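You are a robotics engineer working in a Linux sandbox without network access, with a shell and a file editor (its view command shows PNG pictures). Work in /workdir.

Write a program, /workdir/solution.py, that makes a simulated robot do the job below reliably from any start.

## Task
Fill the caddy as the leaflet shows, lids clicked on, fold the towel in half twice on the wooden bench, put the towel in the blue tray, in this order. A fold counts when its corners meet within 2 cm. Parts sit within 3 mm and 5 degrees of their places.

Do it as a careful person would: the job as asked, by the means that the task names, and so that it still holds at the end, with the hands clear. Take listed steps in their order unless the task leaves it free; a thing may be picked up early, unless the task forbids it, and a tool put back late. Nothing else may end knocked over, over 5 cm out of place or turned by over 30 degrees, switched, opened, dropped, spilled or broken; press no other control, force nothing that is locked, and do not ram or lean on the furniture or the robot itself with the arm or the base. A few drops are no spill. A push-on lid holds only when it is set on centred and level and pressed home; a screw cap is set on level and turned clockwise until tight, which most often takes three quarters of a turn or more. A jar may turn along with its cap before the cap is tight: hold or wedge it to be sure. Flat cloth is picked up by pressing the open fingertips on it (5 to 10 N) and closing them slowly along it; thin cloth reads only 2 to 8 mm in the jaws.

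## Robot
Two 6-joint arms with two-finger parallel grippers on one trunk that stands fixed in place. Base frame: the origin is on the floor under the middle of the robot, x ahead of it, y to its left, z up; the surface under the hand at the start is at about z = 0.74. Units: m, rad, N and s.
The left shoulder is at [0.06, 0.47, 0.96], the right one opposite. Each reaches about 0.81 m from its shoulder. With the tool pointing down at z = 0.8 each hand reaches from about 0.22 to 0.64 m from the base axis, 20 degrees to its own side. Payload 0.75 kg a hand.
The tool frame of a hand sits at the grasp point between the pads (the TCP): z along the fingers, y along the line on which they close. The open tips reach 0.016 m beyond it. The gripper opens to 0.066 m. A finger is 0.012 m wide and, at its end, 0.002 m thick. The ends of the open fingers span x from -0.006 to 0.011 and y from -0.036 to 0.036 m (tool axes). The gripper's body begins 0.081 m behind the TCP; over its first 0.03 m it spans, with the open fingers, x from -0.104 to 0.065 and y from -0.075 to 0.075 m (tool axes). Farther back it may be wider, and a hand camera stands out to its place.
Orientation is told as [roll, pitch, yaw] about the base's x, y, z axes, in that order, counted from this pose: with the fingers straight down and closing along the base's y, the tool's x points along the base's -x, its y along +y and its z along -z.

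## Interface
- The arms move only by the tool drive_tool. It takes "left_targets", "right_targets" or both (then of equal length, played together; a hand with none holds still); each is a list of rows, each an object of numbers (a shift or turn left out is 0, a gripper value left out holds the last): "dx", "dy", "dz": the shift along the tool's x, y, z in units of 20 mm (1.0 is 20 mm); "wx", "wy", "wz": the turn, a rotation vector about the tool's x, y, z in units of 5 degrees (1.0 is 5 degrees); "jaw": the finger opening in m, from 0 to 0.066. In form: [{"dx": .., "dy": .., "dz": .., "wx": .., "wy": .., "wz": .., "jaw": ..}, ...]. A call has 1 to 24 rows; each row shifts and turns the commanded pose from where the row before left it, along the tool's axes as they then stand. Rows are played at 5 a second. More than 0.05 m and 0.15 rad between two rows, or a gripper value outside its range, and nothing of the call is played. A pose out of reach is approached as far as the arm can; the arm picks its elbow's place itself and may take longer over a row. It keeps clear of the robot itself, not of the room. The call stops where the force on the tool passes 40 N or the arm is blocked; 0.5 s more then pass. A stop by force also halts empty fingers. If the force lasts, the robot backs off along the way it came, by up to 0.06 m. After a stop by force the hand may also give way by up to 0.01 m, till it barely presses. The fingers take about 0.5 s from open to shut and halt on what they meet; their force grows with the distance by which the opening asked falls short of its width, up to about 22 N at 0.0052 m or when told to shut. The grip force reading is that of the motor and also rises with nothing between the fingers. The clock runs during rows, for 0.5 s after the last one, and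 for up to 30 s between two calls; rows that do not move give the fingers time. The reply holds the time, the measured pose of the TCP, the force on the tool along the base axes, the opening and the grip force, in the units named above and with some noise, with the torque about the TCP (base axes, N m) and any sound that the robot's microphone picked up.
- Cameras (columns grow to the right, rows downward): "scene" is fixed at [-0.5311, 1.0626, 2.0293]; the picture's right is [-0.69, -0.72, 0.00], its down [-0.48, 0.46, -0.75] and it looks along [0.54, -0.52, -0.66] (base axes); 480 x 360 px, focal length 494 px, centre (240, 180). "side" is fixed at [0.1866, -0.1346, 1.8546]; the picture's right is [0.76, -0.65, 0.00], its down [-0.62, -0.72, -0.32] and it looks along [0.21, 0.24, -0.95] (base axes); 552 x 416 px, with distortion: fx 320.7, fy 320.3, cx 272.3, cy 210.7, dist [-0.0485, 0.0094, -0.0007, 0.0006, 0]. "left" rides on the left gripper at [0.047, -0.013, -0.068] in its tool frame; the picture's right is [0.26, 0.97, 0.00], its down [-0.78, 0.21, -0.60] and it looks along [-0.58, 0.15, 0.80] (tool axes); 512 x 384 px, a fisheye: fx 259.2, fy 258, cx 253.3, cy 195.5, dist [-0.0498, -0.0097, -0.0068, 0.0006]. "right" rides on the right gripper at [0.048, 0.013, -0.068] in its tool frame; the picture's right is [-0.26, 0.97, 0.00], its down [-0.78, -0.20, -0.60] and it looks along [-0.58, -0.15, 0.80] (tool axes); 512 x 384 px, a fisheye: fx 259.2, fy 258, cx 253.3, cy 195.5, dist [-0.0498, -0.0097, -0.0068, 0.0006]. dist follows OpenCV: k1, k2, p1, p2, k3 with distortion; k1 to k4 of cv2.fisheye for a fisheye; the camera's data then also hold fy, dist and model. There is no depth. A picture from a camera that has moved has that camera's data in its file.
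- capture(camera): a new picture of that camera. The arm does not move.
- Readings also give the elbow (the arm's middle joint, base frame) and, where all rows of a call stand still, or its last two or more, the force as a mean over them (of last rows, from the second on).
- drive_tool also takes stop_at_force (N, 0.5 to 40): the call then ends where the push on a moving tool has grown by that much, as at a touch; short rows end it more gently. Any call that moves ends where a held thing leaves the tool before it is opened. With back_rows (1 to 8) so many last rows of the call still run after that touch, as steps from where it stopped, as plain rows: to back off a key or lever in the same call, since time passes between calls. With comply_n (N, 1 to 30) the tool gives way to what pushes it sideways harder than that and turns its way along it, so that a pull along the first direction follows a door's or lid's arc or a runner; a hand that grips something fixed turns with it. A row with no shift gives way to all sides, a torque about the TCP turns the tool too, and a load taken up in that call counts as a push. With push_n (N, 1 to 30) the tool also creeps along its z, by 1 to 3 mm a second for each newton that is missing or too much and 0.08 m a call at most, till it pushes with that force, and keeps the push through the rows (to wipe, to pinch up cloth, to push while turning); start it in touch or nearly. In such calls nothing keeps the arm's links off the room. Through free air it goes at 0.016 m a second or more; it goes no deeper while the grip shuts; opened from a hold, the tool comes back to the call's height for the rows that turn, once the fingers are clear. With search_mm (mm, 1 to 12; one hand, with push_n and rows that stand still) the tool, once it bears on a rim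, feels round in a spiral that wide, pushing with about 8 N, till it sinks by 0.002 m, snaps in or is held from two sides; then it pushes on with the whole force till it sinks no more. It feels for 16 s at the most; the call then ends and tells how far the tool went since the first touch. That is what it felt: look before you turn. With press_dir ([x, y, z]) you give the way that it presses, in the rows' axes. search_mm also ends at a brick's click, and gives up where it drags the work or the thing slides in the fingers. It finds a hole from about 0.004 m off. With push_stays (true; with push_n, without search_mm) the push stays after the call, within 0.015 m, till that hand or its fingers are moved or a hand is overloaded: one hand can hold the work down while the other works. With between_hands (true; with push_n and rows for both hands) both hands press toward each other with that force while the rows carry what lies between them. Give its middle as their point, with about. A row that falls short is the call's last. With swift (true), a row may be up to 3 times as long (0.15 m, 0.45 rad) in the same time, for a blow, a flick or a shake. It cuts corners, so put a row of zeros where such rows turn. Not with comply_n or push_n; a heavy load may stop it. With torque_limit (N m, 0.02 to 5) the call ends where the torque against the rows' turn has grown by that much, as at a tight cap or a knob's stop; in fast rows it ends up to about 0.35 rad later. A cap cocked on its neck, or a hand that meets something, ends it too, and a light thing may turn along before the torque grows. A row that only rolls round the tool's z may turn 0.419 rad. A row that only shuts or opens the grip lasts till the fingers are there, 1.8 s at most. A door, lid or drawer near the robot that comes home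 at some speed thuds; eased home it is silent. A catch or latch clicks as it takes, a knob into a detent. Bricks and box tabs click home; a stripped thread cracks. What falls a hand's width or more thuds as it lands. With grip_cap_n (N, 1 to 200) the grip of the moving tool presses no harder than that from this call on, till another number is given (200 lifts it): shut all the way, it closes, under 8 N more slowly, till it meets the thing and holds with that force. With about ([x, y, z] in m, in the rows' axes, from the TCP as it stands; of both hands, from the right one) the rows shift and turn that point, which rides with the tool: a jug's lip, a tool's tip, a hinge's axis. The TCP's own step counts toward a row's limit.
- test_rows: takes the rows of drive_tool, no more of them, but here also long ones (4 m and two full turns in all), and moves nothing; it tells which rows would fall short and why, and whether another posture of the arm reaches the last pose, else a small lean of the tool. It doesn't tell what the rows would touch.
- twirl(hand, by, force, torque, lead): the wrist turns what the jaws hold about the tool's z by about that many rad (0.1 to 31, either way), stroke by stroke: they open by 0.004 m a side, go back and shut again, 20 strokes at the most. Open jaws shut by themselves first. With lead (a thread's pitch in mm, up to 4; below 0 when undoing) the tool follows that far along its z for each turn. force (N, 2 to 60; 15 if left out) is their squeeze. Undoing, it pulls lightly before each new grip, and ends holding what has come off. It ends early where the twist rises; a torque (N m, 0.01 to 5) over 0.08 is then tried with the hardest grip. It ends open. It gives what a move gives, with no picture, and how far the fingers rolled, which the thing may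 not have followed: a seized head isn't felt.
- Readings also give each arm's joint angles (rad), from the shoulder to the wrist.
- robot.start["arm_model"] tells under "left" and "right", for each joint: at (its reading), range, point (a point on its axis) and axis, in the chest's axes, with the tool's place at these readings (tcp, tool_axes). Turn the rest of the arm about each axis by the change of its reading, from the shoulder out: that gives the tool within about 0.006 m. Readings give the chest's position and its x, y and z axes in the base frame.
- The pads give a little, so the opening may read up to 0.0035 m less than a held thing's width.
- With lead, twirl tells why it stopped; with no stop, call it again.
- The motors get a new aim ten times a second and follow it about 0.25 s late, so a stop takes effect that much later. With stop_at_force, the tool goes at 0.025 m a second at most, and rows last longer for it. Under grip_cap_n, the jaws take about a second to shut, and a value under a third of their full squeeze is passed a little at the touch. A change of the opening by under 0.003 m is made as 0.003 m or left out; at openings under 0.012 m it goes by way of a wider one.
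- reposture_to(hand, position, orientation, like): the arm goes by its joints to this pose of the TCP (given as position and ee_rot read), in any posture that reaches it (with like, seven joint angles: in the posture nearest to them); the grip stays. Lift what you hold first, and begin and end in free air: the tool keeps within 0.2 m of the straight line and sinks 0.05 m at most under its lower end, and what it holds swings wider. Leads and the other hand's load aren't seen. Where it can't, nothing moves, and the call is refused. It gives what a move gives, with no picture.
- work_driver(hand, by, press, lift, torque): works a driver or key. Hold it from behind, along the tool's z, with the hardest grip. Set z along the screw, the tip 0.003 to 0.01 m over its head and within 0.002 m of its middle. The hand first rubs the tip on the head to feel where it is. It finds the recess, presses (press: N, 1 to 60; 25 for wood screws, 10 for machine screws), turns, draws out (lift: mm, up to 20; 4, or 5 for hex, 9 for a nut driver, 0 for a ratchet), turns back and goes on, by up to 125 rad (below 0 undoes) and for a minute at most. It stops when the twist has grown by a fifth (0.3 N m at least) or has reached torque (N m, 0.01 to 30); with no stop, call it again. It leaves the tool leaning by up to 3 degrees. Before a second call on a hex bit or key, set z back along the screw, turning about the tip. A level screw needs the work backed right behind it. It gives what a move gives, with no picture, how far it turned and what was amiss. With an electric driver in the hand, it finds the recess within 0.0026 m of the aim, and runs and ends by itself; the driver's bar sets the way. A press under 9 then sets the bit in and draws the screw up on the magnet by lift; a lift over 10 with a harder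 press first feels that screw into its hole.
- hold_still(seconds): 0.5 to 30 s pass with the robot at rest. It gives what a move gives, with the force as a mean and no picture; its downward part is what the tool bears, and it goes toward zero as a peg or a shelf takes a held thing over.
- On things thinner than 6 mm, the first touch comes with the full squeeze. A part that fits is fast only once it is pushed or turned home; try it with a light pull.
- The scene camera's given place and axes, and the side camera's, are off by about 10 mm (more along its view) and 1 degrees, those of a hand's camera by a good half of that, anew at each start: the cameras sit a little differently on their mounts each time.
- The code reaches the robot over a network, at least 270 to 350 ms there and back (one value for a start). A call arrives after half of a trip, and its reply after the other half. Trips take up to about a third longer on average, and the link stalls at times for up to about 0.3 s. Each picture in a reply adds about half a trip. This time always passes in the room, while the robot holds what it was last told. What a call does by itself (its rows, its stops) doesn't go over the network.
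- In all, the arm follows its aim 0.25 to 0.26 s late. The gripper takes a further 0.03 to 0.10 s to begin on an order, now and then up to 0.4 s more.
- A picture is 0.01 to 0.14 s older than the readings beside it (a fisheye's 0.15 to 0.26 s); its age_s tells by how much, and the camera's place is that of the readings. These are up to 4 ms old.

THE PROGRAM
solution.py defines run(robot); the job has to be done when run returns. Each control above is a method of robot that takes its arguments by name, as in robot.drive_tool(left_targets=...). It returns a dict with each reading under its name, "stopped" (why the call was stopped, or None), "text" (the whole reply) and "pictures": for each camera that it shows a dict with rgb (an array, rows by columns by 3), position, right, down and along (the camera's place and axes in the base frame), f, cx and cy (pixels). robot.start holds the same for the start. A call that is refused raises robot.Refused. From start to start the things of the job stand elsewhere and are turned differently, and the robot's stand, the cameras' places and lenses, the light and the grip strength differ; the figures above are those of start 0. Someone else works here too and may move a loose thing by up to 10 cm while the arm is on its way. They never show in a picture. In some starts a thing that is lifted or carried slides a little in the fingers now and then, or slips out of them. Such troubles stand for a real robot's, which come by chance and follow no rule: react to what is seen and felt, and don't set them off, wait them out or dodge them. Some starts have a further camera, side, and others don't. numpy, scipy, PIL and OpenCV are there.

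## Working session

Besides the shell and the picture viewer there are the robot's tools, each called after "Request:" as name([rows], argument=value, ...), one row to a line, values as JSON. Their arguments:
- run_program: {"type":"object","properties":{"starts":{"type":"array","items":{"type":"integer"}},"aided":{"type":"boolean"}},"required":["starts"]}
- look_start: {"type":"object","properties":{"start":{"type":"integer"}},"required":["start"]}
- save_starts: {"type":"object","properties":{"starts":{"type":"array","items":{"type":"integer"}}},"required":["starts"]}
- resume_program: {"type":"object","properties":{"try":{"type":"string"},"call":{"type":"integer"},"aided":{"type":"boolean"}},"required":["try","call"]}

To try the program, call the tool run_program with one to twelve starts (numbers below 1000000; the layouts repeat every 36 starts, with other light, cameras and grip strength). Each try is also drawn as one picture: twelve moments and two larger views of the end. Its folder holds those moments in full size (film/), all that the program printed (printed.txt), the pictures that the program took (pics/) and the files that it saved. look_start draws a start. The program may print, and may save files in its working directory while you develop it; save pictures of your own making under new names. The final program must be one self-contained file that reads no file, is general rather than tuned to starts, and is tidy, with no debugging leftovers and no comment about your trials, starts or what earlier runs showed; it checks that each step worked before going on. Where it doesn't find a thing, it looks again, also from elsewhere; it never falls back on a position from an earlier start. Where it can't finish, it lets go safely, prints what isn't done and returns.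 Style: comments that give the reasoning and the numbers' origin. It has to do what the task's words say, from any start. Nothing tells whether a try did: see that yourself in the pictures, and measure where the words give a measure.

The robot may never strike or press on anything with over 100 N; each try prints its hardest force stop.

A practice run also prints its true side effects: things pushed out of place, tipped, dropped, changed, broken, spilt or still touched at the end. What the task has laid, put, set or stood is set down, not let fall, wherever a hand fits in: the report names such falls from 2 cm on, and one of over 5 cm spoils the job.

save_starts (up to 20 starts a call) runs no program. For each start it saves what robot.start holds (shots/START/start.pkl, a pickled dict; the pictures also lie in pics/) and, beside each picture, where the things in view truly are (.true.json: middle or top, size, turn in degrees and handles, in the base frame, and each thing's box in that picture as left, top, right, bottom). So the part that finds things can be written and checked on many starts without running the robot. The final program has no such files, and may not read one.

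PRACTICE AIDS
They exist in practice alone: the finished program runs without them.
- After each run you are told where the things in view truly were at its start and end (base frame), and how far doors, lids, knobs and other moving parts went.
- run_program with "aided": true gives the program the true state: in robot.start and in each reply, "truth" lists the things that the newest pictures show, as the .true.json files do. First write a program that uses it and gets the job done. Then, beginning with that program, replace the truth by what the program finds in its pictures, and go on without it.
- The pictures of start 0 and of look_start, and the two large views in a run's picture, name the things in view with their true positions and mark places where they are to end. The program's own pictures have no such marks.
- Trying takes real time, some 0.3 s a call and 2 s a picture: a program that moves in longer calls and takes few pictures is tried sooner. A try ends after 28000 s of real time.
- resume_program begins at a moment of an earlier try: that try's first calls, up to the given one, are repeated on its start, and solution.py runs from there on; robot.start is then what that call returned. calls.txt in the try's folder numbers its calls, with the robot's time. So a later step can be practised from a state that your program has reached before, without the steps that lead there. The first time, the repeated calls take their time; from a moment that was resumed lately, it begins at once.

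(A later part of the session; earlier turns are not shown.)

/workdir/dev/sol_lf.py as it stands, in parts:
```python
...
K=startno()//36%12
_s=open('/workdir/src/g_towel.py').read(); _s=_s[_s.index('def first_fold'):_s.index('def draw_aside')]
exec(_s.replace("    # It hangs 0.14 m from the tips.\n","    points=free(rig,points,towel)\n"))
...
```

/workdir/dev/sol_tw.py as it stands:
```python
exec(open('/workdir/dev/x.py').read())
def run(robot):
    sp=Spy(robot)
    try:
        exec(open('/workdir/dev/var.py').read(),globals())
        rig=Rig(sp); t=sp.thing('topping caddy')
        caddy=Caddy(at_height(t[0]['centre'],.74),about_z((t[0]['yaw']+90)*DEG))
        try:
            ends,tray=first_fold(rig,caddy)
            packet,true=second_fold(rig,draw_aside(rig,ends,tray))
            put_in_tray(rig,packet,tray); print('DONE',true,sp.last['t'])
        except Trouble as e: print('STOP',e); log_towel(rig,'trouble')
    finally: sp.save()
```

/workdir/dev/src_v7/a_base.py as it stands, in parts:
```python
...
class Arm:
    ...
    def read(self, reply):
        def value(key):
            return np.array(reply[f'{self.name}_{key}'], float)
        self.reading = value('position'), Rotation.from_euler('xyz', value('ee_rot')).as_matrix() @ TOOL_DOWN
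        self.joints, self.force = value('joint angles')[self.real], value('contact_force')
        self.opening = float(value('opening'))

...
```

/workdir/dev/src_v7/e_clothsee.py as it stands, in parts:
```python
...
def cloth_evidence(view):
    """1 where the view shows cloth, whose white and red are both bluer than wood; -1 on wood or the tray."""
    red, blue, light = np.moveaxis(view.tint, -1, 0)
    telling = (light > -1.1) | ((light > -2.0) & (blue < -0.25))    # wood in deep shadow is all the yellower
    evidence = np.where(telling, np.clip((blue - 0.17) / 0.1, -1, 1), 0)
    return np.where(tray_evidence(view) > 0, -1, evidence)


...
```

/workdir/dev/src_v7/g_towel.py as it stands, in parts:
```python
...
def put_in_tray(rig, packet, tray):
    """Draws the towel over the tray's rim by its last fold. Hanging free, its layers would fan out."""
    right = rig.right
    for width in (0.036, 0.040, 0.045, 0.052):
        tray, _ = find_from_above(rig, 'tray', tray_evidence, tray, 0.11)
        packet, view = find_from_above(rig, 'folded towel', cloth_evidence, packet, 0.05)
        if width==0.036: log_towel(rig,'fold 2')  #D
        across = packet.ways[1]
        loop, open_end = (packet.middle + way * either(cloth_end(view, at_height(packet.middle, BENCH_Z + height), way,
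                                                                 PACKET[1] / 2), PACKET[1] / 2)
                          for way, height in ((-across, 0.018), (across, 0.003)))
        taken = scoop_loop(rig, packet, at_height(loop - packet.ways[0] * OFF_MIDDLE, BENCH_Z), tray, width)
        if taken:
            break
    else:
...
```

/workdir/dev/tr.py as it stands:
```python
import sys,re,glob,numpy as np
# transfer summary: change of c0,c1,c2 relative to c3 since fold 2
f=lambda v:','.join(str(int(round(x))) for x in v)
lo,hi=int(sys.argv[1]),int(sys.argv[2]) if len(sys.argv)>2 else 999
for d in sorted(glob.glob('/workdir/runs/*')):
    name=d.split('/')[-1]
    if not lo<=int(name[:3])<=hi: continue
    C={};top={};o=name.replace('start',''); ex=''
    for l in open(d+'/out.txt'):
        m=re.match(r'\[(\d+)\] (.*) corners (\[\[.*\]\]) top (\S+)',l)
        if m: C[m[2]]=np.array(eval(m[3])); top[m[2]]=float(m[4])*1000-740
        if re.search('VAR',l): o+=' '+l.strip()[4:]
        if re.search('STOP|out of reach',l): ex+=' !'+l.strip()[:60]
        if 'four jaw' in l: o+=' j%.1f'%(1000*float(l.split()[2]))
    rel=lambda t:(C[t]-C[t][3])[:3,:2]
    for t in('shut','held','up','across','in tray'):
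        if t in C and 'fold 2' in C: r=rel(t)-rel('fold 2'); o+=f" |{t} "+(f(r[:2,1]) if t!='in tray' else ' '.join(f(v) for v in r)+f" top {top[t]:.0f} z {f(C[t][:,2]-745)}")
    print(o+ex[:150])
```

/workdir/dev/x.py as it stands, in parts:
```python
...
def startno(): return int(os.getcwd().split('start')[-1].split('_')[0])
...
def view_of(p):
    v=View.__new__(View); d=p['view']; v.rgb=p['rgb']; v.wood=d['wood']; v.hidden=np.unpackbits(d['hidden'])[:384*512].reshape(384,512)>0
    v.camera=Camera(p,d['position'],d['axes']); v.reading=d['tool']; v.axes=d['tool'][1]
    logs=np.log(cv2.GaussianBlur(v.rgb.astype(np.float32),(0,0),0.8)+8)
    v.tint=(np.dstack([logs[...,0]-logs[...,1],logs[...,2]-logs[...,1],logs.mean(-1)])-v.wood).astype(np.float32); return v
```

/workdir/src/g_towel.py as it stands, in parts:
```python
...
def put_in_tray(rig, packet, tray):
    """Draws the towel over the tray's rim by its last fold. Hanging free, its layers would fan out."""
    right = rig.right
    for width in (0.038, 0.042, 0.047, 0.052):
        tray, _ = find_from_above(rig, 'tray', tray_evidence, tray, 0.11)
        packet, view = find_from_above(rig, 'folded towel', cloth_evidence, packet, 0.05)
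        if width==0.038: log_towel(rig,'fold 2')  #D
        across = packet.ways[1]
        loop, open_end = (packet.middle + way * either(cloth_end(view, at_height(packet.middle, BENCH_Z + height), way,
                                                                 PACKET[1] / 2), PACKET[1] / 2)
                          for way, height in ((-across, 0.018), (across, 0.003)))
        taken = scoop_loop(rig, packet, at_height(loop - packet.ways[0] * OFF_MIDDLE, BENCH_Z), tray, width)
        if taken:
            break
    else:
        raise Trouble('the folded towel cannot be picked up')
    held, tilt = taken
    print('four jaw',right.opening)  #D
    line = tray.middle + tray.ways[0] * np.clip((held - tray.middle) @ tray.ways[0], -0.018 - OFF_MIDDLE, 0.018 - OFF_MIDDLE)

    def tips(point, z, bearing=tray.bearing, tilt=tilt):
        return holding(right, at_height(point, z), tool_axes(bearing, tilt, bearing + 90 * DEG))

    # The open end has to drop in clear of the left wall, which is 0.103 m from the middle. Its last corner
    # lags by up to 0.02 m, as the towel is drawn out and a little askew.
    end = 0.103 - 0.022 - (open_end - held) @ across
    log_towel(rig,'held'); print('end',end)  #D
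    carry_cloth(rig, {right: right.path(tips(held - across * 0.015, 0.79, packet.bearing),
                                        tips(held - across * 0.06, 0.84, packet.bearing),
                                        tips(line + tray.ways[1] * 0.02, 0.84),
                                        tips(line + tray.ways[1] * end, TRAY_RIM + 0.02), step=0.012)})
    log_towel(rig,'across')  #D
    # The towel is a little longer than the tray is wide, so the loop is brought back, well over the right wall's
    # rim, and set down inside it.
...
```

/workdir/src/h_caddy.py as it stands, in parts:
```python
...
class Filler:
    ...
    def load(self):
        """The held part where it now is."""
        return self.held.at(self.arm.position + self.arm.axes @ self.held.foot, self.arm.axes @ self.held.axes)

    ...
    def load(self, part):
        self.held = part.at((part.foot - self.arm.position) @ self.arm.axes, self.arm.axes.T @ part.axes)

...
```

View /workdir/view/s.png

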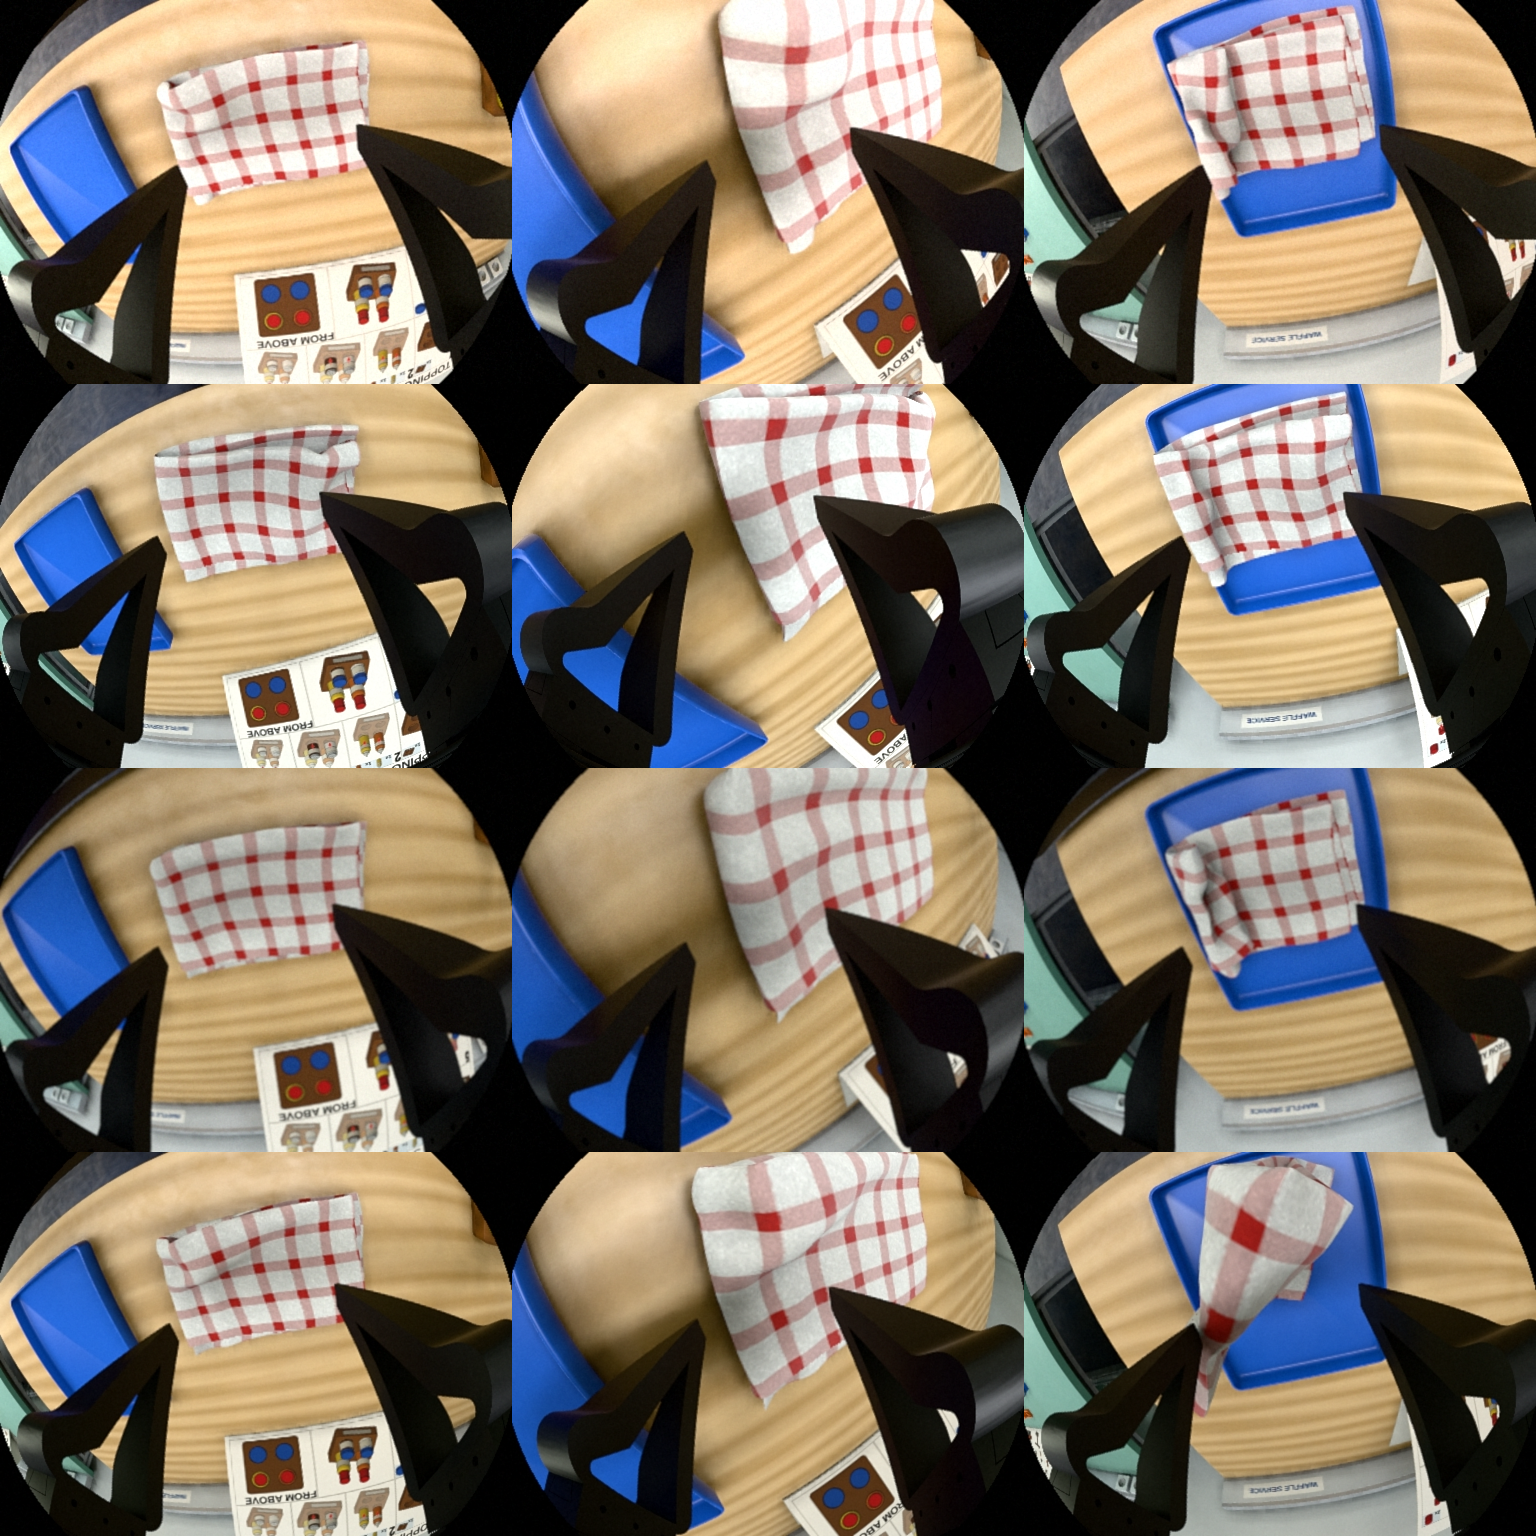

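```bash
cd /workdir; python - <<'E'
s=open('src/g_towel.py').read()
s=s.replace("for width in (0.038, 0.042, 0.047, 0.052):","for width in (0.036, 0.040, 0.045, 0.052):").replace("if width==0.038:","if width==0.036:")
s=s.replace("""    line = tray.middle + tray.ways[0] * np.clip((held - tray.middle) @ tray.ways[0], -0.018 - OFF_MIDDLE, 0.018 - OFF_MIDDLE)
""","""    line = tray.middle + tray.ways[0] * np.clip((held - tray.middle) @ tray.ways[0], -0.03, -0.015)
""")
s=s.replace("    end = 0.103 - 0.022 - (open_end - held) @ across","    end = 0.103 - 0.013 - 0.7 * OFF_MIDDLE - (open_end - held) @ across")
open('src/g_towel.py','w').write(s)
E
cat > dev/var.py <<'E'
OFF_MIDDLE=(0.032,0.046)[startno()%2]; print('VAR',OFF_MIDDLE)
E
cp dev/sol_tw.py solution.py
```

```text
(no output)
```

Request:
run_program(starts=[2052,2053,2054,2055,2056,2057,2058,2059,2060,2061,2062,2063], aided=true)

```text
start 2052: the program ran to its end; ended at 152 s after 68 calls; force stops 0; side effects: none; picture: runs/087_start2052/film.png
truly, at the start (base frame, m): topping caddy middle [0.378, 0.372, 0.755], turned -93.0 degrees; syrup bottle middle [0.579, 0.334, 0.799], turned -173.0 degrees; oil bottle middle [0.546, 0.628, 0.799], turned -78.0 degrees; sugar shaker middle [0.42, 0.554, 0.772], turned -99.0 degrees; cocoa shaker middle [0.645, 0.557, 0.772], turned 7.0 degrees; bottle lid middle [0.398, 0.484, 0.757], turned -155.0 degrees; bottle lid middle [0.355, 0.554, 0.757], turned 43.0 degrees; shaker lid middle [0.754, 0.345, 0.747], turned -170.0 degrees; shaker lid middle [0.609, 0.406, 0.747], turned -11.0 degrees; towel middle [0.452, 0.054, 0.741], its own corners [[0.286, -0.179, 0.741], [0.604, -0.183, 0.741], [0.611, 0.279, 0.741], [0.294, 0.282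, 0.743]], 100% lying open; wooden bench top [0.56, 0.05, 0.74], turned -90.0 degrees; blue tray top [0.415, -0.315, 0.745], turned -90.0 degrees; blue tray middle [0.415, -0.315, 0.755], turned -90.0 degrees
truly, at the end (base frame, m): topping caddy middle [0.378, 0.372, 0.755], turned -93.0 degrees; syrup bottle middle [0.579, 0.334, 0.799], turned -173.0 degrees; oil bottle middle [0.546, 0.628, 0.799], turned -78.0 degrees; sugar shaker middle [0.42, 0.554, 0.772], turned -99.0 degrees; cocoa shaker middle [0.645, 0.557, 0.772], turned 7.0 degrees; bottle lid middle [0.398, 0.484, 0.757], turned -155.0 degrees; bottle lid middle [0.355, 0.554, 0.757], turned 43.0 degrees; shaker lid middle [0.754, 0.345, 0.747], turned -170.0 degrees; shaker lid middle [0.609, 0.406, 0.747], turned -11.0 degrees; towel middle [0.395, -0.343, 0.755], its own corners [[0.45, -0.235, 0.751], [0.447, -0.234, 0.75], [0.445, -0.232, 0.748], [0.449, -0.238, 0.746]], 21% lying open; wooden bench top [0.56, 0.05, 0.74], turned -90.0 degrees; blue tray top [0.415, -0.315, 0.745], turned -90.0 degrees; blue tray middle [0.415, -0.315, 0.755], turned -90.0 degrees

start 2053: the program ran to its end; ended at 189 s after 86 calls; force stops 0; side effects: none; picture: runs/087_start2053/film.png
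truly, at the start (base frame, m): topping caddy middle [0.336, 0.405, 0.755], turned -89.0 degrees; syrup bottle middle [0.757, 0.385, 0.799], turned -43.0 degrees; oil bottle middle [0.587, 0.401, 0.799], turned 126.0 degrees; sugar shaker middle [0.555, 0.505, 0.772], turned 92.0 degrees; cocoa shaker middle [0.484, 0.4, 0.772], turned -149.0 degrees; bottle lid middle [0.525, 0.315, 0.757], turned 18.0 degrees; bottle lid middle [0.649, 0.578, 0.757], turned 133.0 degrees; shaker lid middle [0.278, 0.556, 0.747], turned -27.0 degrees; shaker lid middle [0.446, 0.489, 0.747], turned 150.0 degrees; towel middle [0.452, 0.054, 0.741], its own corners [[0.286, -0.179, 0.741], [0.604, -0.183, 0.741], [0.611, 0.279, 0.741], [0.294, 0.282, 0.743]], 100% lying open; wooden bench top [0.56, 0.05, 0.74], turned -90.0 degrees; blue tray top [0.415, -0.315, 0.745], turned -90.0 degrees; blue tray middle [0.415, -0.315, 0.755], turned -90.0 degrees
truly, at the end (base frame, m): topping caddy middle [0.336, 0.405, 0.755], turned -89.0 degrees; syrup bottle middle [0.757, 0.385, 0.799], turned -43.0 degrees; oil bottle middle [0.587, 0.401, 0.799], turned 126.0 degrees; sugar shaker middle [0.555, 0.505, 0.772], turned 92.0 degrees; cocoa shaker middle [0.484, 0.4, 0.772], turned -149.0 degrees; bottle lid middle [0.525, 0.315, 0.757], turned 18.0 degrees; bottle lid middle [0.649, 0.578, 0.757], turned 133.0 degrees; shaker lid middle [0.278, 0.556, 0.747], turned -27.0 degrees; shaker lid middle [0.446, 0.489, 0.747], turned 150.0 degrees; towel middle [0.408, -0.344, 0.757], its own corners [[0.458, -0.24, 0.752], [0.447, -0.232, 0.752], [0.448, -0.224, 0.747], [0.449, -0.225, 0.746]], 22% lying open; wooden bench top [0.56, 0.05, 0.74], turned -90.0 degrees; blue tray top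 [0.415, -0.315, 0.745], turned -90.0 degrees; blue tray middle [0.415, -0.315, 0.755], turned -90.0 degrees

start 2054: the program ran to its end; ended at 152 s after 68 calls; force stops 0; side effects: none; picture: runs/087_start2054/film.png
truly, at the start (base frame, m): topping caddy middle [0.423, 0.366, 0.755], turned -88.0 degrees; syrup bottle middle [0.606, 0.498, 0.799], turned -50.0 degrees; oil bottle middle [0.54, 0.392, 0.799], turned 175.0 degrees; sugar shaker middle [0.693, 0.428, 0.772], turned 12.0 degrees; cocoa shaker middle [0.63, 0.382, 0.772], turned 100.0 degrees; bottle lid middle [0.324, 0.53, 0.757], turned -134.0 degrees; bottle lid middle [0.424, 0.567, 0.757], turned 80.0 degrees; shaker lid middle [0.526, 0.541, 0.747], turned 5.0 degrees; shaker lid middle [0.57, 0.312, 0.747], turned -76.0 degrees; towel middle [0.452, 0.054, 0.741], its own corners [[0.286, -0.179, 0.741], [0.604, -0.183, 0.741], [0.611, 0.279, 0.741], [0.294, 0.282, 0.743]], 100% lying open; wooden bench top [0.56, 0.05, 0.74], turned -90.0 degrees; blue tray top [0.415, -0.315, 0.745], turned -90.0 degrees; blue tray middle [0.415, -0.315, 0.755], turned -90.0 degrees
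truly, at the end (base frame, m): topping caddy middle [0.423, 0.366, 0.755], turned -88.0 degrees; syrup bottle middle [0.606, 0.498, 0.799], turned -50.0 degrees; oil bottle middle [0.54, 0.392, 0.799], turned 175.0 degrees; sugar shaker middle [0.693, 0.428, 0.772], turned 12.0 degrees; cocoa shaker middle [0.63, 0.382, 0.772], turned 100.0 degrees; bottle lid middle [0.324, 0.53, 0.757], turned -134.0 degrees; bottle lid middle [0.424, 0.567, 0.757], turned 80.0 degrees; shaker lid middle [0.526, 0.541, 0.747], turned 5.0 degrees; shaker lid middle [0.57, 0.312, 0.747], turned -76.0 degrees; towel middle [0.4, -0.341, 0.754], its own corners [[0.453, -0.227, 0.751], [0.451, -0.226, 0.75], [0.449, -0.227, 0.747], [0.452, -0.233, 0.746]], 22% lying open; wooden bench top [0.56, 0.05, 0.74], turned -90.0 degrees; blue tray top [0.415, -0.315, 0.745], turned -90.0 degrees; blue tray middle [0.415, -0.315, 0.755], turned -90.0 degrees

start 2055: the program ran to its end; ended at 157 s after 73 calls; force stops 0; side effects: none; picture: runs/087_start2055/film.png
truly, at the start (base frame, m): topping caddy middle [0.272, 0.323, 0.755], turned -91.0 degrees; syrup bottle middle [0.478, 0.332, 0.799], turned 111.0 degrees; oil bottle middle [0.568, 0.429, 0.799], turned 66.0 degrees; sugar shaker middle [0.389, 0.399, 0.772], turned 84.0 degrees; cocoa shaker middle [0.486, 0.532, 0.772], turned -131.0 degrees; bottle lid middle [0.453, 0.457, 0.757], turned 95.0 degrees; bottle lid middle [0.381, 0.472, 0.757], turned 12.0 degrees; shaker lid middle [0.383, 0.283, 0.747], turned -26.0 degrees; shaker lid middle [0.645, 0.349, 0.747], turned -134.0 degrees; towel middle [0.402, 0.004, 0.741], its own corners [[0.236, -0.229, 0.741], [0.554, -0.233, 0.741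], [0.561, 0.229, 0.741], [0.244, 0.232, 0.743]], 100% lying open; wooden bench top [0.51, 0.0, 0.74], turned -90.0 degrees; blue tray top [0.365, -0.365, 0.745], turned -90.0 degrees
truly, at the end (base frame, m): topping caddy middle [0.272, 0.323, 0.755], turned -91.0 degrees; syrup bottle middle [0.478, 0.332, 0.799], turned 111.0 degrees; oil bottle middle [0.568, 0.429, 0.799], turned 66.0 degrees; sugar shaker middle [0.389, 0.399, 0.772], turned 84.0 degrees; cocoa shaker middle [0.486, 0.532, 0.772], turned -131.0 degrees; bottle lid middle [0.453, 0.457, 0.757], turned 95.0 degrees; bottle lid middle [0.381, 0.472, 0.757], turned 12.0 degrees; shaker lid middle [0.383, 0.283, 0.747], turned -26.0 degrees; shaker lid middle [0.645, 0.349, 0.747], turned -134.0 degrees; towel middle [0.37, -0.055, 0.745], its own corners [[0.451, 0.047, 0.745], [0.444, 0.055, 0.744], [0.452, 0.052, 0.742], [0.451, 0.045, 0.741]], 27% lying open; wooden bench top [0.51, 0.0, 0.74], turned -90.0 degrees; blue tray top [0.365, -0.365, 0.745], turned -90.0 degrees; blue tray middle [0.365, -0.365, 0.755], turned -90.0 degrees

start 2056: the program ran to its end; ended at 155 s after 68 calls; force stops 0; side effects: none; picture: runs/087_start2056/film.png
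truly, at the start (base frame, m): topping caddy middle [0.308, 0.408, 0.755], turned -85.0 degrees; syrup bottle middle [0.539, 0.469, 0.799], turned 88.0 degrees; oil bottle middle [0.344, 0.546, 0.799], turned 67.0 degrees; sugar shaker middle [0.419, 0.569, 0.772], turned -48.0 degrees; cocoa shaker middle [0.753, 0.49, 0.772], turned -7.0 degrees; bottle lid middle [0.438, 0.406, 0.757], turned -171.0 degrees; bottle lid middle [0.62, 0.515, 0.757], turned -66.0 degrees; shaker lid middle [0.527, 0.317, 0.747], turned -124.0 degrees; shaker lid middle [0.595, 0.349, 0.747], turned 77.0 degrees; towel middle [0.41, 0.055, 0.741], its own corners [[0.234, -0.171, 0.741], [0.551, -0.188, 0.741], [0.579, 0.272, 0.741], [0.262, 0.29, 0.743]], 100% lying open; wooden bench top [0.56, 0.05, 0.74], turned -90.0 degrees; blue tray top [0.415, -0.315, 0.745], turned -90.0 degrees; blue tray middle [0.415, -0.315, 0.755], turned -90.0 degrees
truly, at the end (base frame, m): topping caddy middle [0.308, 0.408, 0.755], turned -85.0 degrees; syrup bottle middle [0.539, 0.469, 0.799], turned 88.0 degrees; oil bottle middle [0.344, 0.546, 0.799], turned 67.0 degrees; sugar shaker middle [0.419, 0.569, 0.772], turned -48.0 degrees; cocoa shaker middle [0.753, 0.49, 0.772], turned -7.0 degrees; bottle lid middle [0.438, 0.406, 0.757], turned -171.0 degrees; bottle lid middle [0.62, 0.515, 0.757], turned -66.0 degrees; shaker lid middle [0.527, 0.317, 0.747], turned -124.0 degrees; shaker lid middle [0.595, 0.349, 0.747], turned 77.0 degrees; towel middle [0.391, -0.344, 0.753], its own corners [[0.447, -0.241, 0.754], [0.447, -0.242, 0.752], [0.443, -0.231, 0.747], [0.445, -0.234, 0.746]], 22% lying open; wooden bench top [0.56, 0.05, 0.74], turned -90.0 degrees; blue tray top [0.415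, -0.315, 0.745], turned -90.0 degrees; blue tray middle [0.415, -0.315, 0.755], turned -90.0 degrees

start 2057: the program ran to its end; ended at 155 s after 68 calls; force stops 0; side effects: none; picture: runs/087_start2057/film.png
truly, at the start (base frame, m): topping caddy middle [0.326, 0.36, 0.755], turned -92.0 degrees; syrup bottle middle [0.797, 0.372, 0.799], turned -175.0 degrees; oil bottle middle [0.639, 0.44, 0.799], turned 38.0 degrees; sugar shaker middle [0.67, 0.339, 0.772], turned 57.0 degrees; cocoa shaker middle [0.341, 0.502, 0.772], turned 148.0 degrees; bottle lid middle [0.447, 0.574, 0.757], turned -73.0 degrees; bottle lid middle [0.655, 0.53, 0.757], turned 168.0 degrees; shaker lid middle [0.504, 0.312, 0.747], turned 3.0 degrees; shaker lid middle [0.553, 0.389, 0.747], turned 26.0 degrees; towel middle [0.402, 0.053, 0.741], its own corners [[0.232, -0.177, 0.741], [0.55, -0.186, 0.741], [0.565, 0.275, 0.741], [0.248, 0.284, 0.743]], 100% lying open; wooden bench top [0.56, 0.05, 0.74], turned -90.0 degrees; blue tray top [0.415, -0.315, 0.745], turned -90.0 degrees; blue tray middle [0.415, -0.315, 0.755], turned -90.0 degrees
truly, at the end (base frame, m): topping caddy middle [0.326, 0.36, 0.755], turned -92.0 degrees; syrup bottle middle [0.797, 0.372, 0.799], turned -175.0 degrees; oil bottle middle [0.639, 0.44, 0.799], turned 38.0 degrees; sugar shaker middle [0.67, 0.339, 0.772], turned 57.0 degrees; cocoa shaker middle [0.341, 0.502, 0.772], turned 148.0 degrees; bottle lid middle [0.447, 0.574, 0.757], turned -73.0 degrees; bottle lid middle [0.655, 0.53, 0.757], turned 168.0 degrees; shaker lid middle [0.504, 0.312, 0.747], turned 3.0 degrees; shaker lid middle [0.553, 0.389, 0.747], turned 26.0 degrees; towel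 middle [0.422, -0.348, 0.753], its own corners [[0.495, -0.246, 0.75], [0.485, -0.244, 0.75], [0.481, -0.247, 0.748], [0.48, -0.254, 0.746]], 20% lying open; wooden bench top [0.56, 0.05, 0.74], turned -90.0 degrees; blue tray top [0.415, -0.315, 0.745], turned -90.0 degrees; blue tray middle [0.415, -0.315, 0.755], turned -90.0 degrees

start 2058: the program ran to its end; ended at 154 s after 68 calls; force stops 0; side effects: none; picture: runs/087_start2058/film.png
truly, at the start (base frame, m): topping caddy middle [0.337, 0.37, 0.755], turned -92.0 degrees; syrup bottle middle [0.439, 0.573, 0.799], turned 39.0 degrees; oil bottle middle [0.773, 0.398, 0.799], turned -78.0 degrees; sugar shaker middle [0.636, 0.378, 0.772], turned 166.0 degrees; cocoa shaker middle [0.462, 0.465, 0.772], turned -72.0 degrees; bottle lid middle [0.442, 0.341, 0.757], turned 148.0 degrees; bottle lid middle [0.468, 0.402, 0.757], turned -90.0 degrees; shaker lid middle [0.526, 0.35, 0.747], turned -95.0 degrees; shaker lid middle [0.64, 0.475, 0.747], turned -62.0 degrees; towel middle [0.452, 0.054, 0.741], its own corners [[0.286, -0.179, 0.741], [0.604, -0.183, 0.741], [0.611, 0.279, 0.741], [0.294, 0.282, 0.743]], 100% lying open; wooden bench top [0.56, 0.05, 0.74], turned -90.0 degrees; blue tray top [0.415, -0.315, 0.745], turned -90.0 degrees; blue tray middle [0.415, -0.315, 0.755], turned -90.0 degrees
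truly, at the end (base frame, m): topping caddy middle [0.337, 0.37, 0.755], turned -92.0 degrees; syrup bottle middle [0.439, 0.573, 0.799], turned 39.0 degrees; oil bottle middle [0.773, 0.398, 0.799], turned -78.0 degrees; sugar shaker middle [0.636, 0.378, 0.772], turned 166.0 degrees; cocoa shaker middle [0.462, 0.465, 0.772], turned -72.0 degrees; bottle lid middle [0.442, 0.341, 0.757], turned 148.0 degrees; bottle lid middle [0.468, 0.402, 0.757], turned -90.0 degrees; shaker lid middle [0.526, 0.35, 0.747], turned -95.0 degrees; shaker lid middle [0.64, 0.475, 0.747], turned -62.0 degrees; towel middle [0.384, -0.34, 0.753], its own corners [[0.432, -0.23, 0.751], [0.426, -0.225, 0.751], [0.427, -0.219, 0.747], [0.43, -0.223, 0.746]], 23% lying open; wooden bench top [0.56, 0.05, 0.74], turned -90.0 degrees; blue tray top [0.415, -0.315, 0.745], turned -90.0 degrees; blue tray middle [0.415, -0.315, 0.755], turned -90.0 degrees

start 2059: the program ran to its end; ended at 192 s after 86 calls; force stops 0; side effects: none; picture: runs/087_start2059/film.png
truly, at the start (base frame, m): topping caddy middle [0.368, 0.35, 0.755], turned -89.0 degrees; syrup bottle middle [0.695, 0.238, 0.799], turned 51.0 degrees; oil bottle middle [0.442, 0.468, 0.799], turned 106.0 degrees; sugar shaker middle [0.619, 0.446, 0.772], turned 172.0 degrees; cocoa shaker middle [0.533, 0.55, 0.772], turned -130.0 degrees; bottle lid middle [0.517, 0.301, 0.757], turned 62.0 degrees; bottle lid middle [0.556, 0.364, 0.757], turned 12.0 degrees; shaker lid middle [0.601, 0.284, 0.747], turned -30.0 degrees; shaker lid middle [0.609, 0.561, 0.747], turned 74.0 degrees; towel middle [0.532, -0.008, 0.741], its own corners [[0.365, -0.24, 0.741], [0.683, -0.245, 0.741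], [0.692, 0.216, 0.741], [0.375, 0.221, 0.743]], 100% lying open; wooden bench top [0.61, 0.0, 0.74], turned -90.0 degrees; blue tray top [0.465, -0.365, 0.745], turned -90.0 degrees; blue tray middle [0.465, -0.365, 0.755], turned -90.0 degrees
truly, at the end (base frame, m): topping caddy middle [0.368, 0.35, 0.755], turned -89.0 degrees; syrup bottle middle [0.695, 0.238, 0.799], turned 51.0 degrees; oil bottle middle [0.442, 0.468, 0.799], turned 106.0 degrees; sugar shaker middle [0.619, 0.446, 0.772], turned 172.0 degrees; cocoa shaker middle [0.533, 0.55, 0.772], turned -130.0 degrees; bottle lid middle [0.517, 0.301, 0.757], turned 62.0 degrees; bottle lid middle [0.556, 0.364, 0.757], turned 12.0 degrees; shaker lid middle [0.601, 0.284, 0.747], turned -30.0 degrees; shaker lid middle [0.609, 0.561, 0.747], turned 74.0 degrees; towel middle [0.452, -0.401, 0.754], its own corners [[0.501, -0.299, 0.751], [0.499, -0.296, 0.749], [0.498, -0.287, 0.747], [0.503, -0.292, 0.746]], 21% lying open; wooden bench top [0.61, 0.0, 0.74], turned -90.0 degrees; blue tray top [0.465, -0.365, 0.745], turned -90.0 degrees; blue tray middle [0.465, -0.365, 0.755], turned -90.0 degrees

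start 2060: the program ran to its end; ended at 156 s after 68 calls; force stops 0; side effects: none; picture: runs/087_start2060/film.png
truly, at the start (base frame, m): topping caddy middle [0.323, 0.341, 0.755], turned -92.0 degrees; syrup bottle middle [0.457, 0.288, 0.799], turned -13.0 degrees; oil bottle middle [0.354, 0.464, 0.799], turned 172.0 degrees; sugar shaker middle [0.677, 0.442, 0.772], turned -91.0 degrees; cocoa shaker middle [0.67, 0.264, 0.772], turned -142.0 degrees; bottle lid middle [0.579, 0.366, 0.757], turned 149.0 degrees; bottle lid middle [0.54, 0.429, 0.757], turned -177.0 degrees; shaker lid middle [0.598, 0.259, 0.747], turned -77.0 degrees; shaker lid middle [0.526, 0.294, 0.747], turned -19.0 degrees; towel middle [0.442, -0.055, 0.741], its own corners [[0.281, -0.292, 0.741], [0.599, -0.288, 0.741], [0.596, 0.173, 0.741], [0.279, 0.17, 0.743]], 100% lying open; wooden bench top [0.56, -0.05, 0.74], turned -90.0 degrees; blue tray top [0.415, -0.415, 0.745], turned -90.0 degrees
truly, at the end (base frame, m): topping caddy middle [0.323, 0.341, 0.755], turned -92.0 degrees; syrup bottle middle [0.457, 0.288, 0.799], turned -13.0 degrees; oil bottle middle [0.354, 0.464, 0.799], turned 172.0 degrees; sugar shaker middle [0.677, 0.442, 0.772], turned -91.0 degrees; cocoa shaker middle [0.67, 0.264, 0.772], turned -142.0 degrees; bottle lid middle [0.579, 0.366, 0.757], turned 149.0 degrees; bottle lid middle [0.54, 0.429, 0.757], turned -177.0 degrees; shaker lid middle [0.598, 0.259, 0.747], turned -77.0 degrees; shaker lid middle [0.526, 0.294, 0.747], turned -19.0 degrees; towel middle [0.387, -0.44, 0.753], its own corners [[0.431, -0.329, 0.752], [0.433, -0.327, 0.75], [0.43, -0.316, 0.747], [0.432, -0.319, 0.746]], 23%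 lying open; wooden bench top [0.56, -0.05, 0.74], turned -90.0 degrees; blue tray top [0.415, -0.415, 0.745], turned -90.0 degrees; blue tray middle [0.415, -0.415, 0.755], turned -90.0 degrees

start 2061: the program ran to its end; ended at 160 s after 68 calls; force stops 0; side effects: none; picture: runs/087_start2061/film.png
truly, at the start (base frame, m): topping caddy middle [0.35, 0.377, 0.755], turned -94.0 degrees; syrup bottle middle [0.649, 0.343, 0.799], turned -70.0 degrees; oil bottle middle [0.756, 0.324, 0.799], turned 28.0 degrees; sugar shaker middle [0.663, 0.493, 0.772], turned 134.0 degrees; cocoa shaker middle [0.56, 0.347, 0.772], turned -120.0 degrees; bottle lid middle [0.509, 0.447, 0.757], turned -65.0 degrees; bottle lid middle [0.38, 0.505, 0.757], turned 33.0 degrees; shaker lid middle [0.573, 0.502, 0.747], turned 99.0 degrees; shaker lid middle [0.669, 0.417, 0.747], turned 65.0 degrees; towel middle [0.412, 0.053, 0.741], its own corners [[0.262, -0.191, 0.741], [0.579, -0.173, 0.741], [0.556, 0.288, 0.741], [0.239, 0.27, 0.743]], 100% lying open; wooden bench top [0.56, 0.05, 0.74], turned -90.0 degrees; blue tray top [0.415, -0.315, 0.745], turned -90.0 degrees; blue tray middle [0.415, -0.315, 0.755], turned -90.0 degrees; topping set leaflet middle [0.74, 0.025, 0.873], turned -96.0 degrees
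truly, at the end (base frame, m): topping caddy middle [0.35, 0.377, 0.755], turned -94.0 degrees; syrup bottle middle [0.649, 0.343, 0.799], turned -70.0 degrees; oil bottle middle [0.756, 0.324, 0.799], turned 28.0 degrees; sugar shaker middle [0.663, 0.493, 0.772], turned 134.0 degrees; cocoa shaker middle [0.56, 0.347, 0.772], turned -120.0 degrees; bottle lid middle [0.509, 0.447, 0.757], turned -65.0 degrees; bottle lid middle [0.38, 0.505, 0.757], turned 33.0 degrees; shaker lid middle [0.573, 0.502, 0.747], turned 99.0 degrees; shaker lid middle [0.669, 0.417, 0.747], turned 65.0 degrees; towel middle [0.41, -0.337, 0.758], its own corners [[0.455, -0.223, 0.751], [0.442, -0.225, 0.752], [0.447, -0.224, 0.748], [0.448, -0.23, 0.746]], 21% lying open; wooden bench top [0.56, 0.05, 0.74], turned -90.0 degrees; blue tray top [0.415, -0.315, 0.745], turned -90.0 degrees; blue tray middle [0.415, -0.315, 0.755], turned -90.0 degrees

start 2062: the program ran to its end; ended at 159 s after 68 calls; force stops 0; side effects: none; picture: runs/087_start2062/film.png
truly, at the start (base frame, m): topping caddy middle [0.344, 0.381, 0.755], turned -89.0 degrees; syrup bottle middle [0.622, 0.553, 0.799], turned -117.0 degrees; oil bottle middle [0.527, 0.478, 0.799], turned -162.0 degrees; sugar shaker middle [0.756, 0.357, 0.772], turned -90.0 degrees; cocoa shaker middle [0.289, 0.494, 0.772], turned 179.0 degrees; bottle lid middle [0.462, 0.433, 0.757], turned 74.0 degrees; bottle lid middle [0.424, 0.561, 0.757], turned -68.0 degrees; shaker lid middle [0.623, 0.374, 0.747], turned -172.0 degrees; shaker lid middle [0.522, 0.363, 0.747], turned -49.0 degrees; towel middle [0.437, 0.049, 0.741], its own corners [[0.265, -0.179, 0.741], [0.582, -0.192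, 0.741], [0.602, 0.269, 0.741], [0.286, 0.282, 0.743]], 100% lying open; wooden bench top [0.56, 0.05, 0.74], turned -90.0 degrees; blue tray top [0.415, -0.315, 0.745], turned -90.0 degrees; blue tray middle [0.415, -0.315, 0.755], turned -90.0 degrees; topping set leaflet middle [0.752, 0.073, 0.873], turned -93.0 degrees
truly, at the end (base frame, m): topping caddy middle [0.344, 0.381, 0.755], turned -89.0 degrees; syrup bottle middle [0.622, 0.553, 0.799], turned -117.0 degrees; oil bottle middle [0.527, 0.478, 0.799], turned -162.0 degrees; sugar shaker middle [0.756, 0.357, 0.772], turned -90.0 degrees; cocoa shaker middle [0.289, 0.494, 0.772], turned 179.0 degrees; bottle lid middle [0.462, 0.433, 0.757], turned 74.0 degrees; bottle lid middle [0.424, 0.561, 0.757], turned -68.0 degrees; shaker lid middle [0.623, 0.374, 0.747], turned -172.0 degrees; shaker lid middle [0.522, 0.363, 0.747], turned -49.0 degrees; towel middle [0.397, -0.339, 0.754], its own corners [[0.463, -0.225, 0.749], [0.444, -0.226, 0.75], [0.447, -0.227, 0.747], [0.451, -0.234, 0.746]], 23% lying open; wooden bench top [0.56, 0.05, 0.74], turned -90.0 degrees; blue tray top [0.415, -0.315, 0.745], turned -90.0 degrees; blue tray middle [0.415, -0.315, 0.755], turned -90.0 degrees

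start 2063: the program ran to its end; ended at 154 s after 73 calls; force stops 0; side effects: none; picture: runs/087_start2063/film.png
truly, at the start (base frame, m): topping caddy middle [0.333, 0.395, 0.755], turned -107.0 degrees; syrup bottle middle [0.571, 0.603, 0.799], turned 38.0 degrees; oil bottle middle [0.457, 0.571, 0.799], turned 133.0 degrees; sugar shaker middle [0.753, 0.38, 0.772], turned -169.0 degrees; cocoa shaker middle [0.62, 0.339, 0.772], turned 77.0 degrees; bottle lid middle [0.458, 0.346, 0.757], turned 145.0 degrees; bottle lid middle [0.357, 0.581, 0.757], turned 43.0 degrees; shaker lid middle [0.52, 0.402, 0.747], turned -9.0 degrees; shaker lid middle [0.547, 0.507, 0.747], turned -1.0 degrees; towel middle [0.422, 0.062, 0.741], its own corners [[0.271, -0.181, 0.741], [0.587, -0.165, 0.741], [0.567, 0.296, 0.741], [0.251, 0.281, 0.743]], 100% lying open; wooden bench top [0.56, 0.05, 0.74], turned -90.0 degrees; blue tray top [0.415, -0.315, 0.745], turned -90.0 degrees; blue tray middle [0.415, -0.315, 0.755], turned -90.0 degrees
truly, at the end (base frame, m): topping caddy middle [0.333, 0.395, 0.755], turned -107.0 degrees; syrup bottle middle [0.571, 0.603, 0.799], turned 38.0 degrees; oil bottle middle [0.457, 0.571, 0.799], turned 133.0 degrees; sugar shaker middle [0.753, 0.38, 0.772], turned -169.0 degrees; cocoa shaker middle [0.62, 0.339, 0.772], turned 77.0 degrees; bottle lid middle [0.458, 0.346, 0.757], turned 145.0 degrees; bottle lid middle [0.357, 0.581, 0.757], turned 43.0 degrees; shaker lid middle [0.52, 0.402, 0.747], turned -9.0 degrees; shaker lid middle [0.547, 0.507, 0.747], turned -1.0 degrees; towel middle [0.395, -0.009, 0.745], its own corners [[0.473, 0.099, 0.75], [0.473, 0.098, 0.748], [0.471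, 0.099, 0.742], [0.472, 0.09, 0.741]], 27% lying open; wooden bench top [0.56, 0.05, 0.74], turned -90.0 degrees; blue tray top [0.415, -0.315, 0.745], turned -90.0 degrees; blue tray middle [0.415, -0.315, 0.755], turned -90.0 degrees
```

```bash
cd /workdir; python dev/gp.py 87 87; python dev/tr.py 87; python dev/pk.py 087 | sed 's/.*|fold 2/fold 2/'
```

```text
087_2053 n1 shift -21 -14  -5 x  10 | hand [-129. -187.] z 30 18 jaw 4.8 4.1 top 38 c0-c3 [0 6] c0-c1 [ 1 -1] br -1.6 end -0 Fz 10 0.046
087_2059 n1 shift -16 -14  -3 x   1 | hand [-136. -181.] z 27 16 jaw 8.5 3.7 top 34 c0-c3 [-4  9] c0-c1 [ 1 -1] br -6.7 end -6 Fz 12 0.046
087_2060 n1 shift -16 -11  -3 x   1 | hand [-104. -211.] z 24 17 jaw 5.5 2.9 top 26 c0-c3 [-1  6] c0-c1 [-3  3] br 0.5 end 2 Fz 8 0.032
087_2056 n1 shift -14  -7  -4 x   3 | hand [-115. -197.] z 23 18 jaw 4.1 3.1 top 31 c0-c3 [1 7] c0-c1 [-3  8] br -1.0 end -2 Fz 9 0.032
087_2058 n1 shift  -9  -8  -3 x   5 | hand [-113. -200.] z 27 22 jaw 4.0 3.2 top 31 c0-c3 [0 2] c0-c1 [ 1 -4] br -2.6 end -4 Fz 9 0.032
087_2062 n1 shift  -5  -5  -3 x  14 | hand [-121. -185.] z 23 16 jaw 5.4 5.1 top 39 c0-c3 [ 0 14] c0-c1 [5 1] br -4.2 end -10 Fz 7 0.032
087_2057 n1 shift  -2   2   0 x   9 | hand [-145. -184.] z 21 13 jaw 4.0 3.7 top 35 c0-c3 [ 4 10] c0-c1 [1 2] br -5.2 end -0 Fz 8 0.046
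087_2061 n1 shift   0  -2  -1 x   2 | hand [-148. -168.] z 23 18 jaw 5.9 2.8 top 43 c0-c3 [8 7] c0-c1 [11  0] br -6.7 end -4 Fz 8 0.046
087_2052 n1 shift   3  -1  -1 x   0 | hand [-123. -187.] z 26 22 jaw 4.1 2.9 top 31 c0-c3 [5 0] c0-c1 [ 3 -5] br -3.1 end -2 Fz 11 0.032
087_2054 n1 shift   3   1  -1 x  -1 | hand [-116. -200.] z 24 19 jaw 4.9 3.5 top 40 c0-c3 [5 3] c0-c1 [ 3 -3] br -1.6 end 5 Fz 10 0.032
087_2052 0.032 j2.9 |shut 1,1 |held 0,0 |across 1,-2 |in tray -4,3 -4,-1 -4,-1 top 61 z 6,5,3,1
087_2053 0.046 j4.1 |shut 0,0 |held -1,0 |across -22,-14 |in tray 9,-21 -1,-14 -2,-5 top 69 z 7,7,2,1
087_2054 0.032 j3.5 |shut 0,0 |held 0,0 |across 2,0 |in tray -4,3 -3,1 -4,-1 top 53 z 6,5,2,1
087_2055 0.046 !STOP the folded towel cannot be picked up
087_2056 0.032 j3.1 |shut -4,0 |held -4,0 |across -14,-6 |in tray 1,-14 -2,-7 -2,-4 top 54 z 9,7,2,1
087_2057 0.046 j3.7 |shut 0,0 |held -1,0 |across -1,2 |in tray 11,-2 2,2 -2,0 top 50 z 5,5,3,1
087_2058 0.032 j3.2 |shut -1,-1 |held -1,-1 |across -8,-7 |in tray 2,-9 -3,-8 -4,-3 top 60 z 6,6,2,1
087_2059 0.046 j3.7 |shut -1,-1 |held 0,0 |across -16,-14 |in tray 2,-16 1,-14 -4,-3 top 58 z 6,4,2,1
087_2060 0.032 j2.9 |shut -3,-1 |held -2,-1 |across -16,-11 |in tray 0,-16 -1,-11 -2,-3 top 60 z 7,5,2,1
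087_2061 0.046 j2.8 |shut 0,0 |held 0,1 |across 0,-2 |in tray -1,0 -3,-2 -6,-1 top 58 z 6,7,3,1
087_2062 0.032 j5.1 |shut -1,-1 |held -1,-1 |across -5,-4 |in tray 12,-5 -2,-5 -5,-3 top 52 z 4,5,2,1
087_2063 0.046 !STOP the folded towel cannot be picked up
fold 2 5,0 2,5 0,7 S=9 top 31 |in tray 1,3 -2,4 -4,6 S=7 top 61 j2.9
fold 2 0,6 -1,7 1,6 S=8 top 38 |in tray 9,-15 -2,-7 -1,1 S=20 top 69 j4.1
fold 2 5,3 2,6 1,7 S=7 top 40 |in tray 1,6 -1,7 -3,6 S=8 top 53 j3.5
fold 2 0,2 -7,10 1,7 S=13 top 34 !STOP the folded towel cannot be picked up
fold 2 1,7 4,-1 0,7 S=11 top 31 |in tray 2,-7 2,-8 -2,3 S=13 top 54 j3.1
fold 2 4,10 3,8 3,7 S=12 top 35 |in tray 15,8 5,10 1,7 S=17 top 50 j3.7
fold 2 0,2 -1,6 1,7 S=7 top 31 |in tray 2,-7 -4,-2 -3,4 S=13 top 60 j3.2
fold 2 -4,9 -5,10 -1,8 S=11 top 34 |in tray -2,-7 -4,-4 -5,5 S=13 top 58 j3.7
fold 2 -1,6 2,3 0,6 S=8 top 26 |in tray -1,-10 1,-8 -2,3 S=14 top 60 j2.9
fold 2 8,7 -3,7 5,7 S=11 top 43 |in tray 7,7 -6,5 -1,6 S=13 top 58 j2.8
fold 2 0,14 -5,13 1,10 S=15 top 39 |in tray 12,9 -7,8 -4,7 S=19 top 52 j5.1
fold 2 1,9 1,8 -1,9 S=13 top 29 !STOP the folded towel cannot be picked up
```

```bash
cd /workdir; grep -h "scoop room" runs/087_start2055/out.txt runs/087_start2063/out.txt; python - <<'E'
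exec(open('/workdir/dev/x.py').read())
ims=[]
for d in ['087_start2055','087_start2063','087_start2062']:
    L=pickle.load(open(f'runs/{d}/log.pkl','rb'))
    p=[p for p in L['pics'] if p['tag']=='hover'][-1]; v=view_of(p)
    ev=cloth_evidence(v); im=p['rgb'].copy()
    e=((ev+1)*127).astype(np.uint8); e=np.dstack([e]*3); e[v.hidden]=(255,0,0)
    ims.append(np.vstack([im,e]))
cv2.imwrite('view/s.png',np.hstack(ims)[...,::-1])
E
```

```text
scoop room 0.073 30 None
scoop room 0.075 30 None
scoop room 0.076 30 None
scoop room 0.075 30 None
scoop room 0.061 30 None
scoop room 0.064 30 None
scoop room 0.063 30 None
scoop room 0.063 30 None
```

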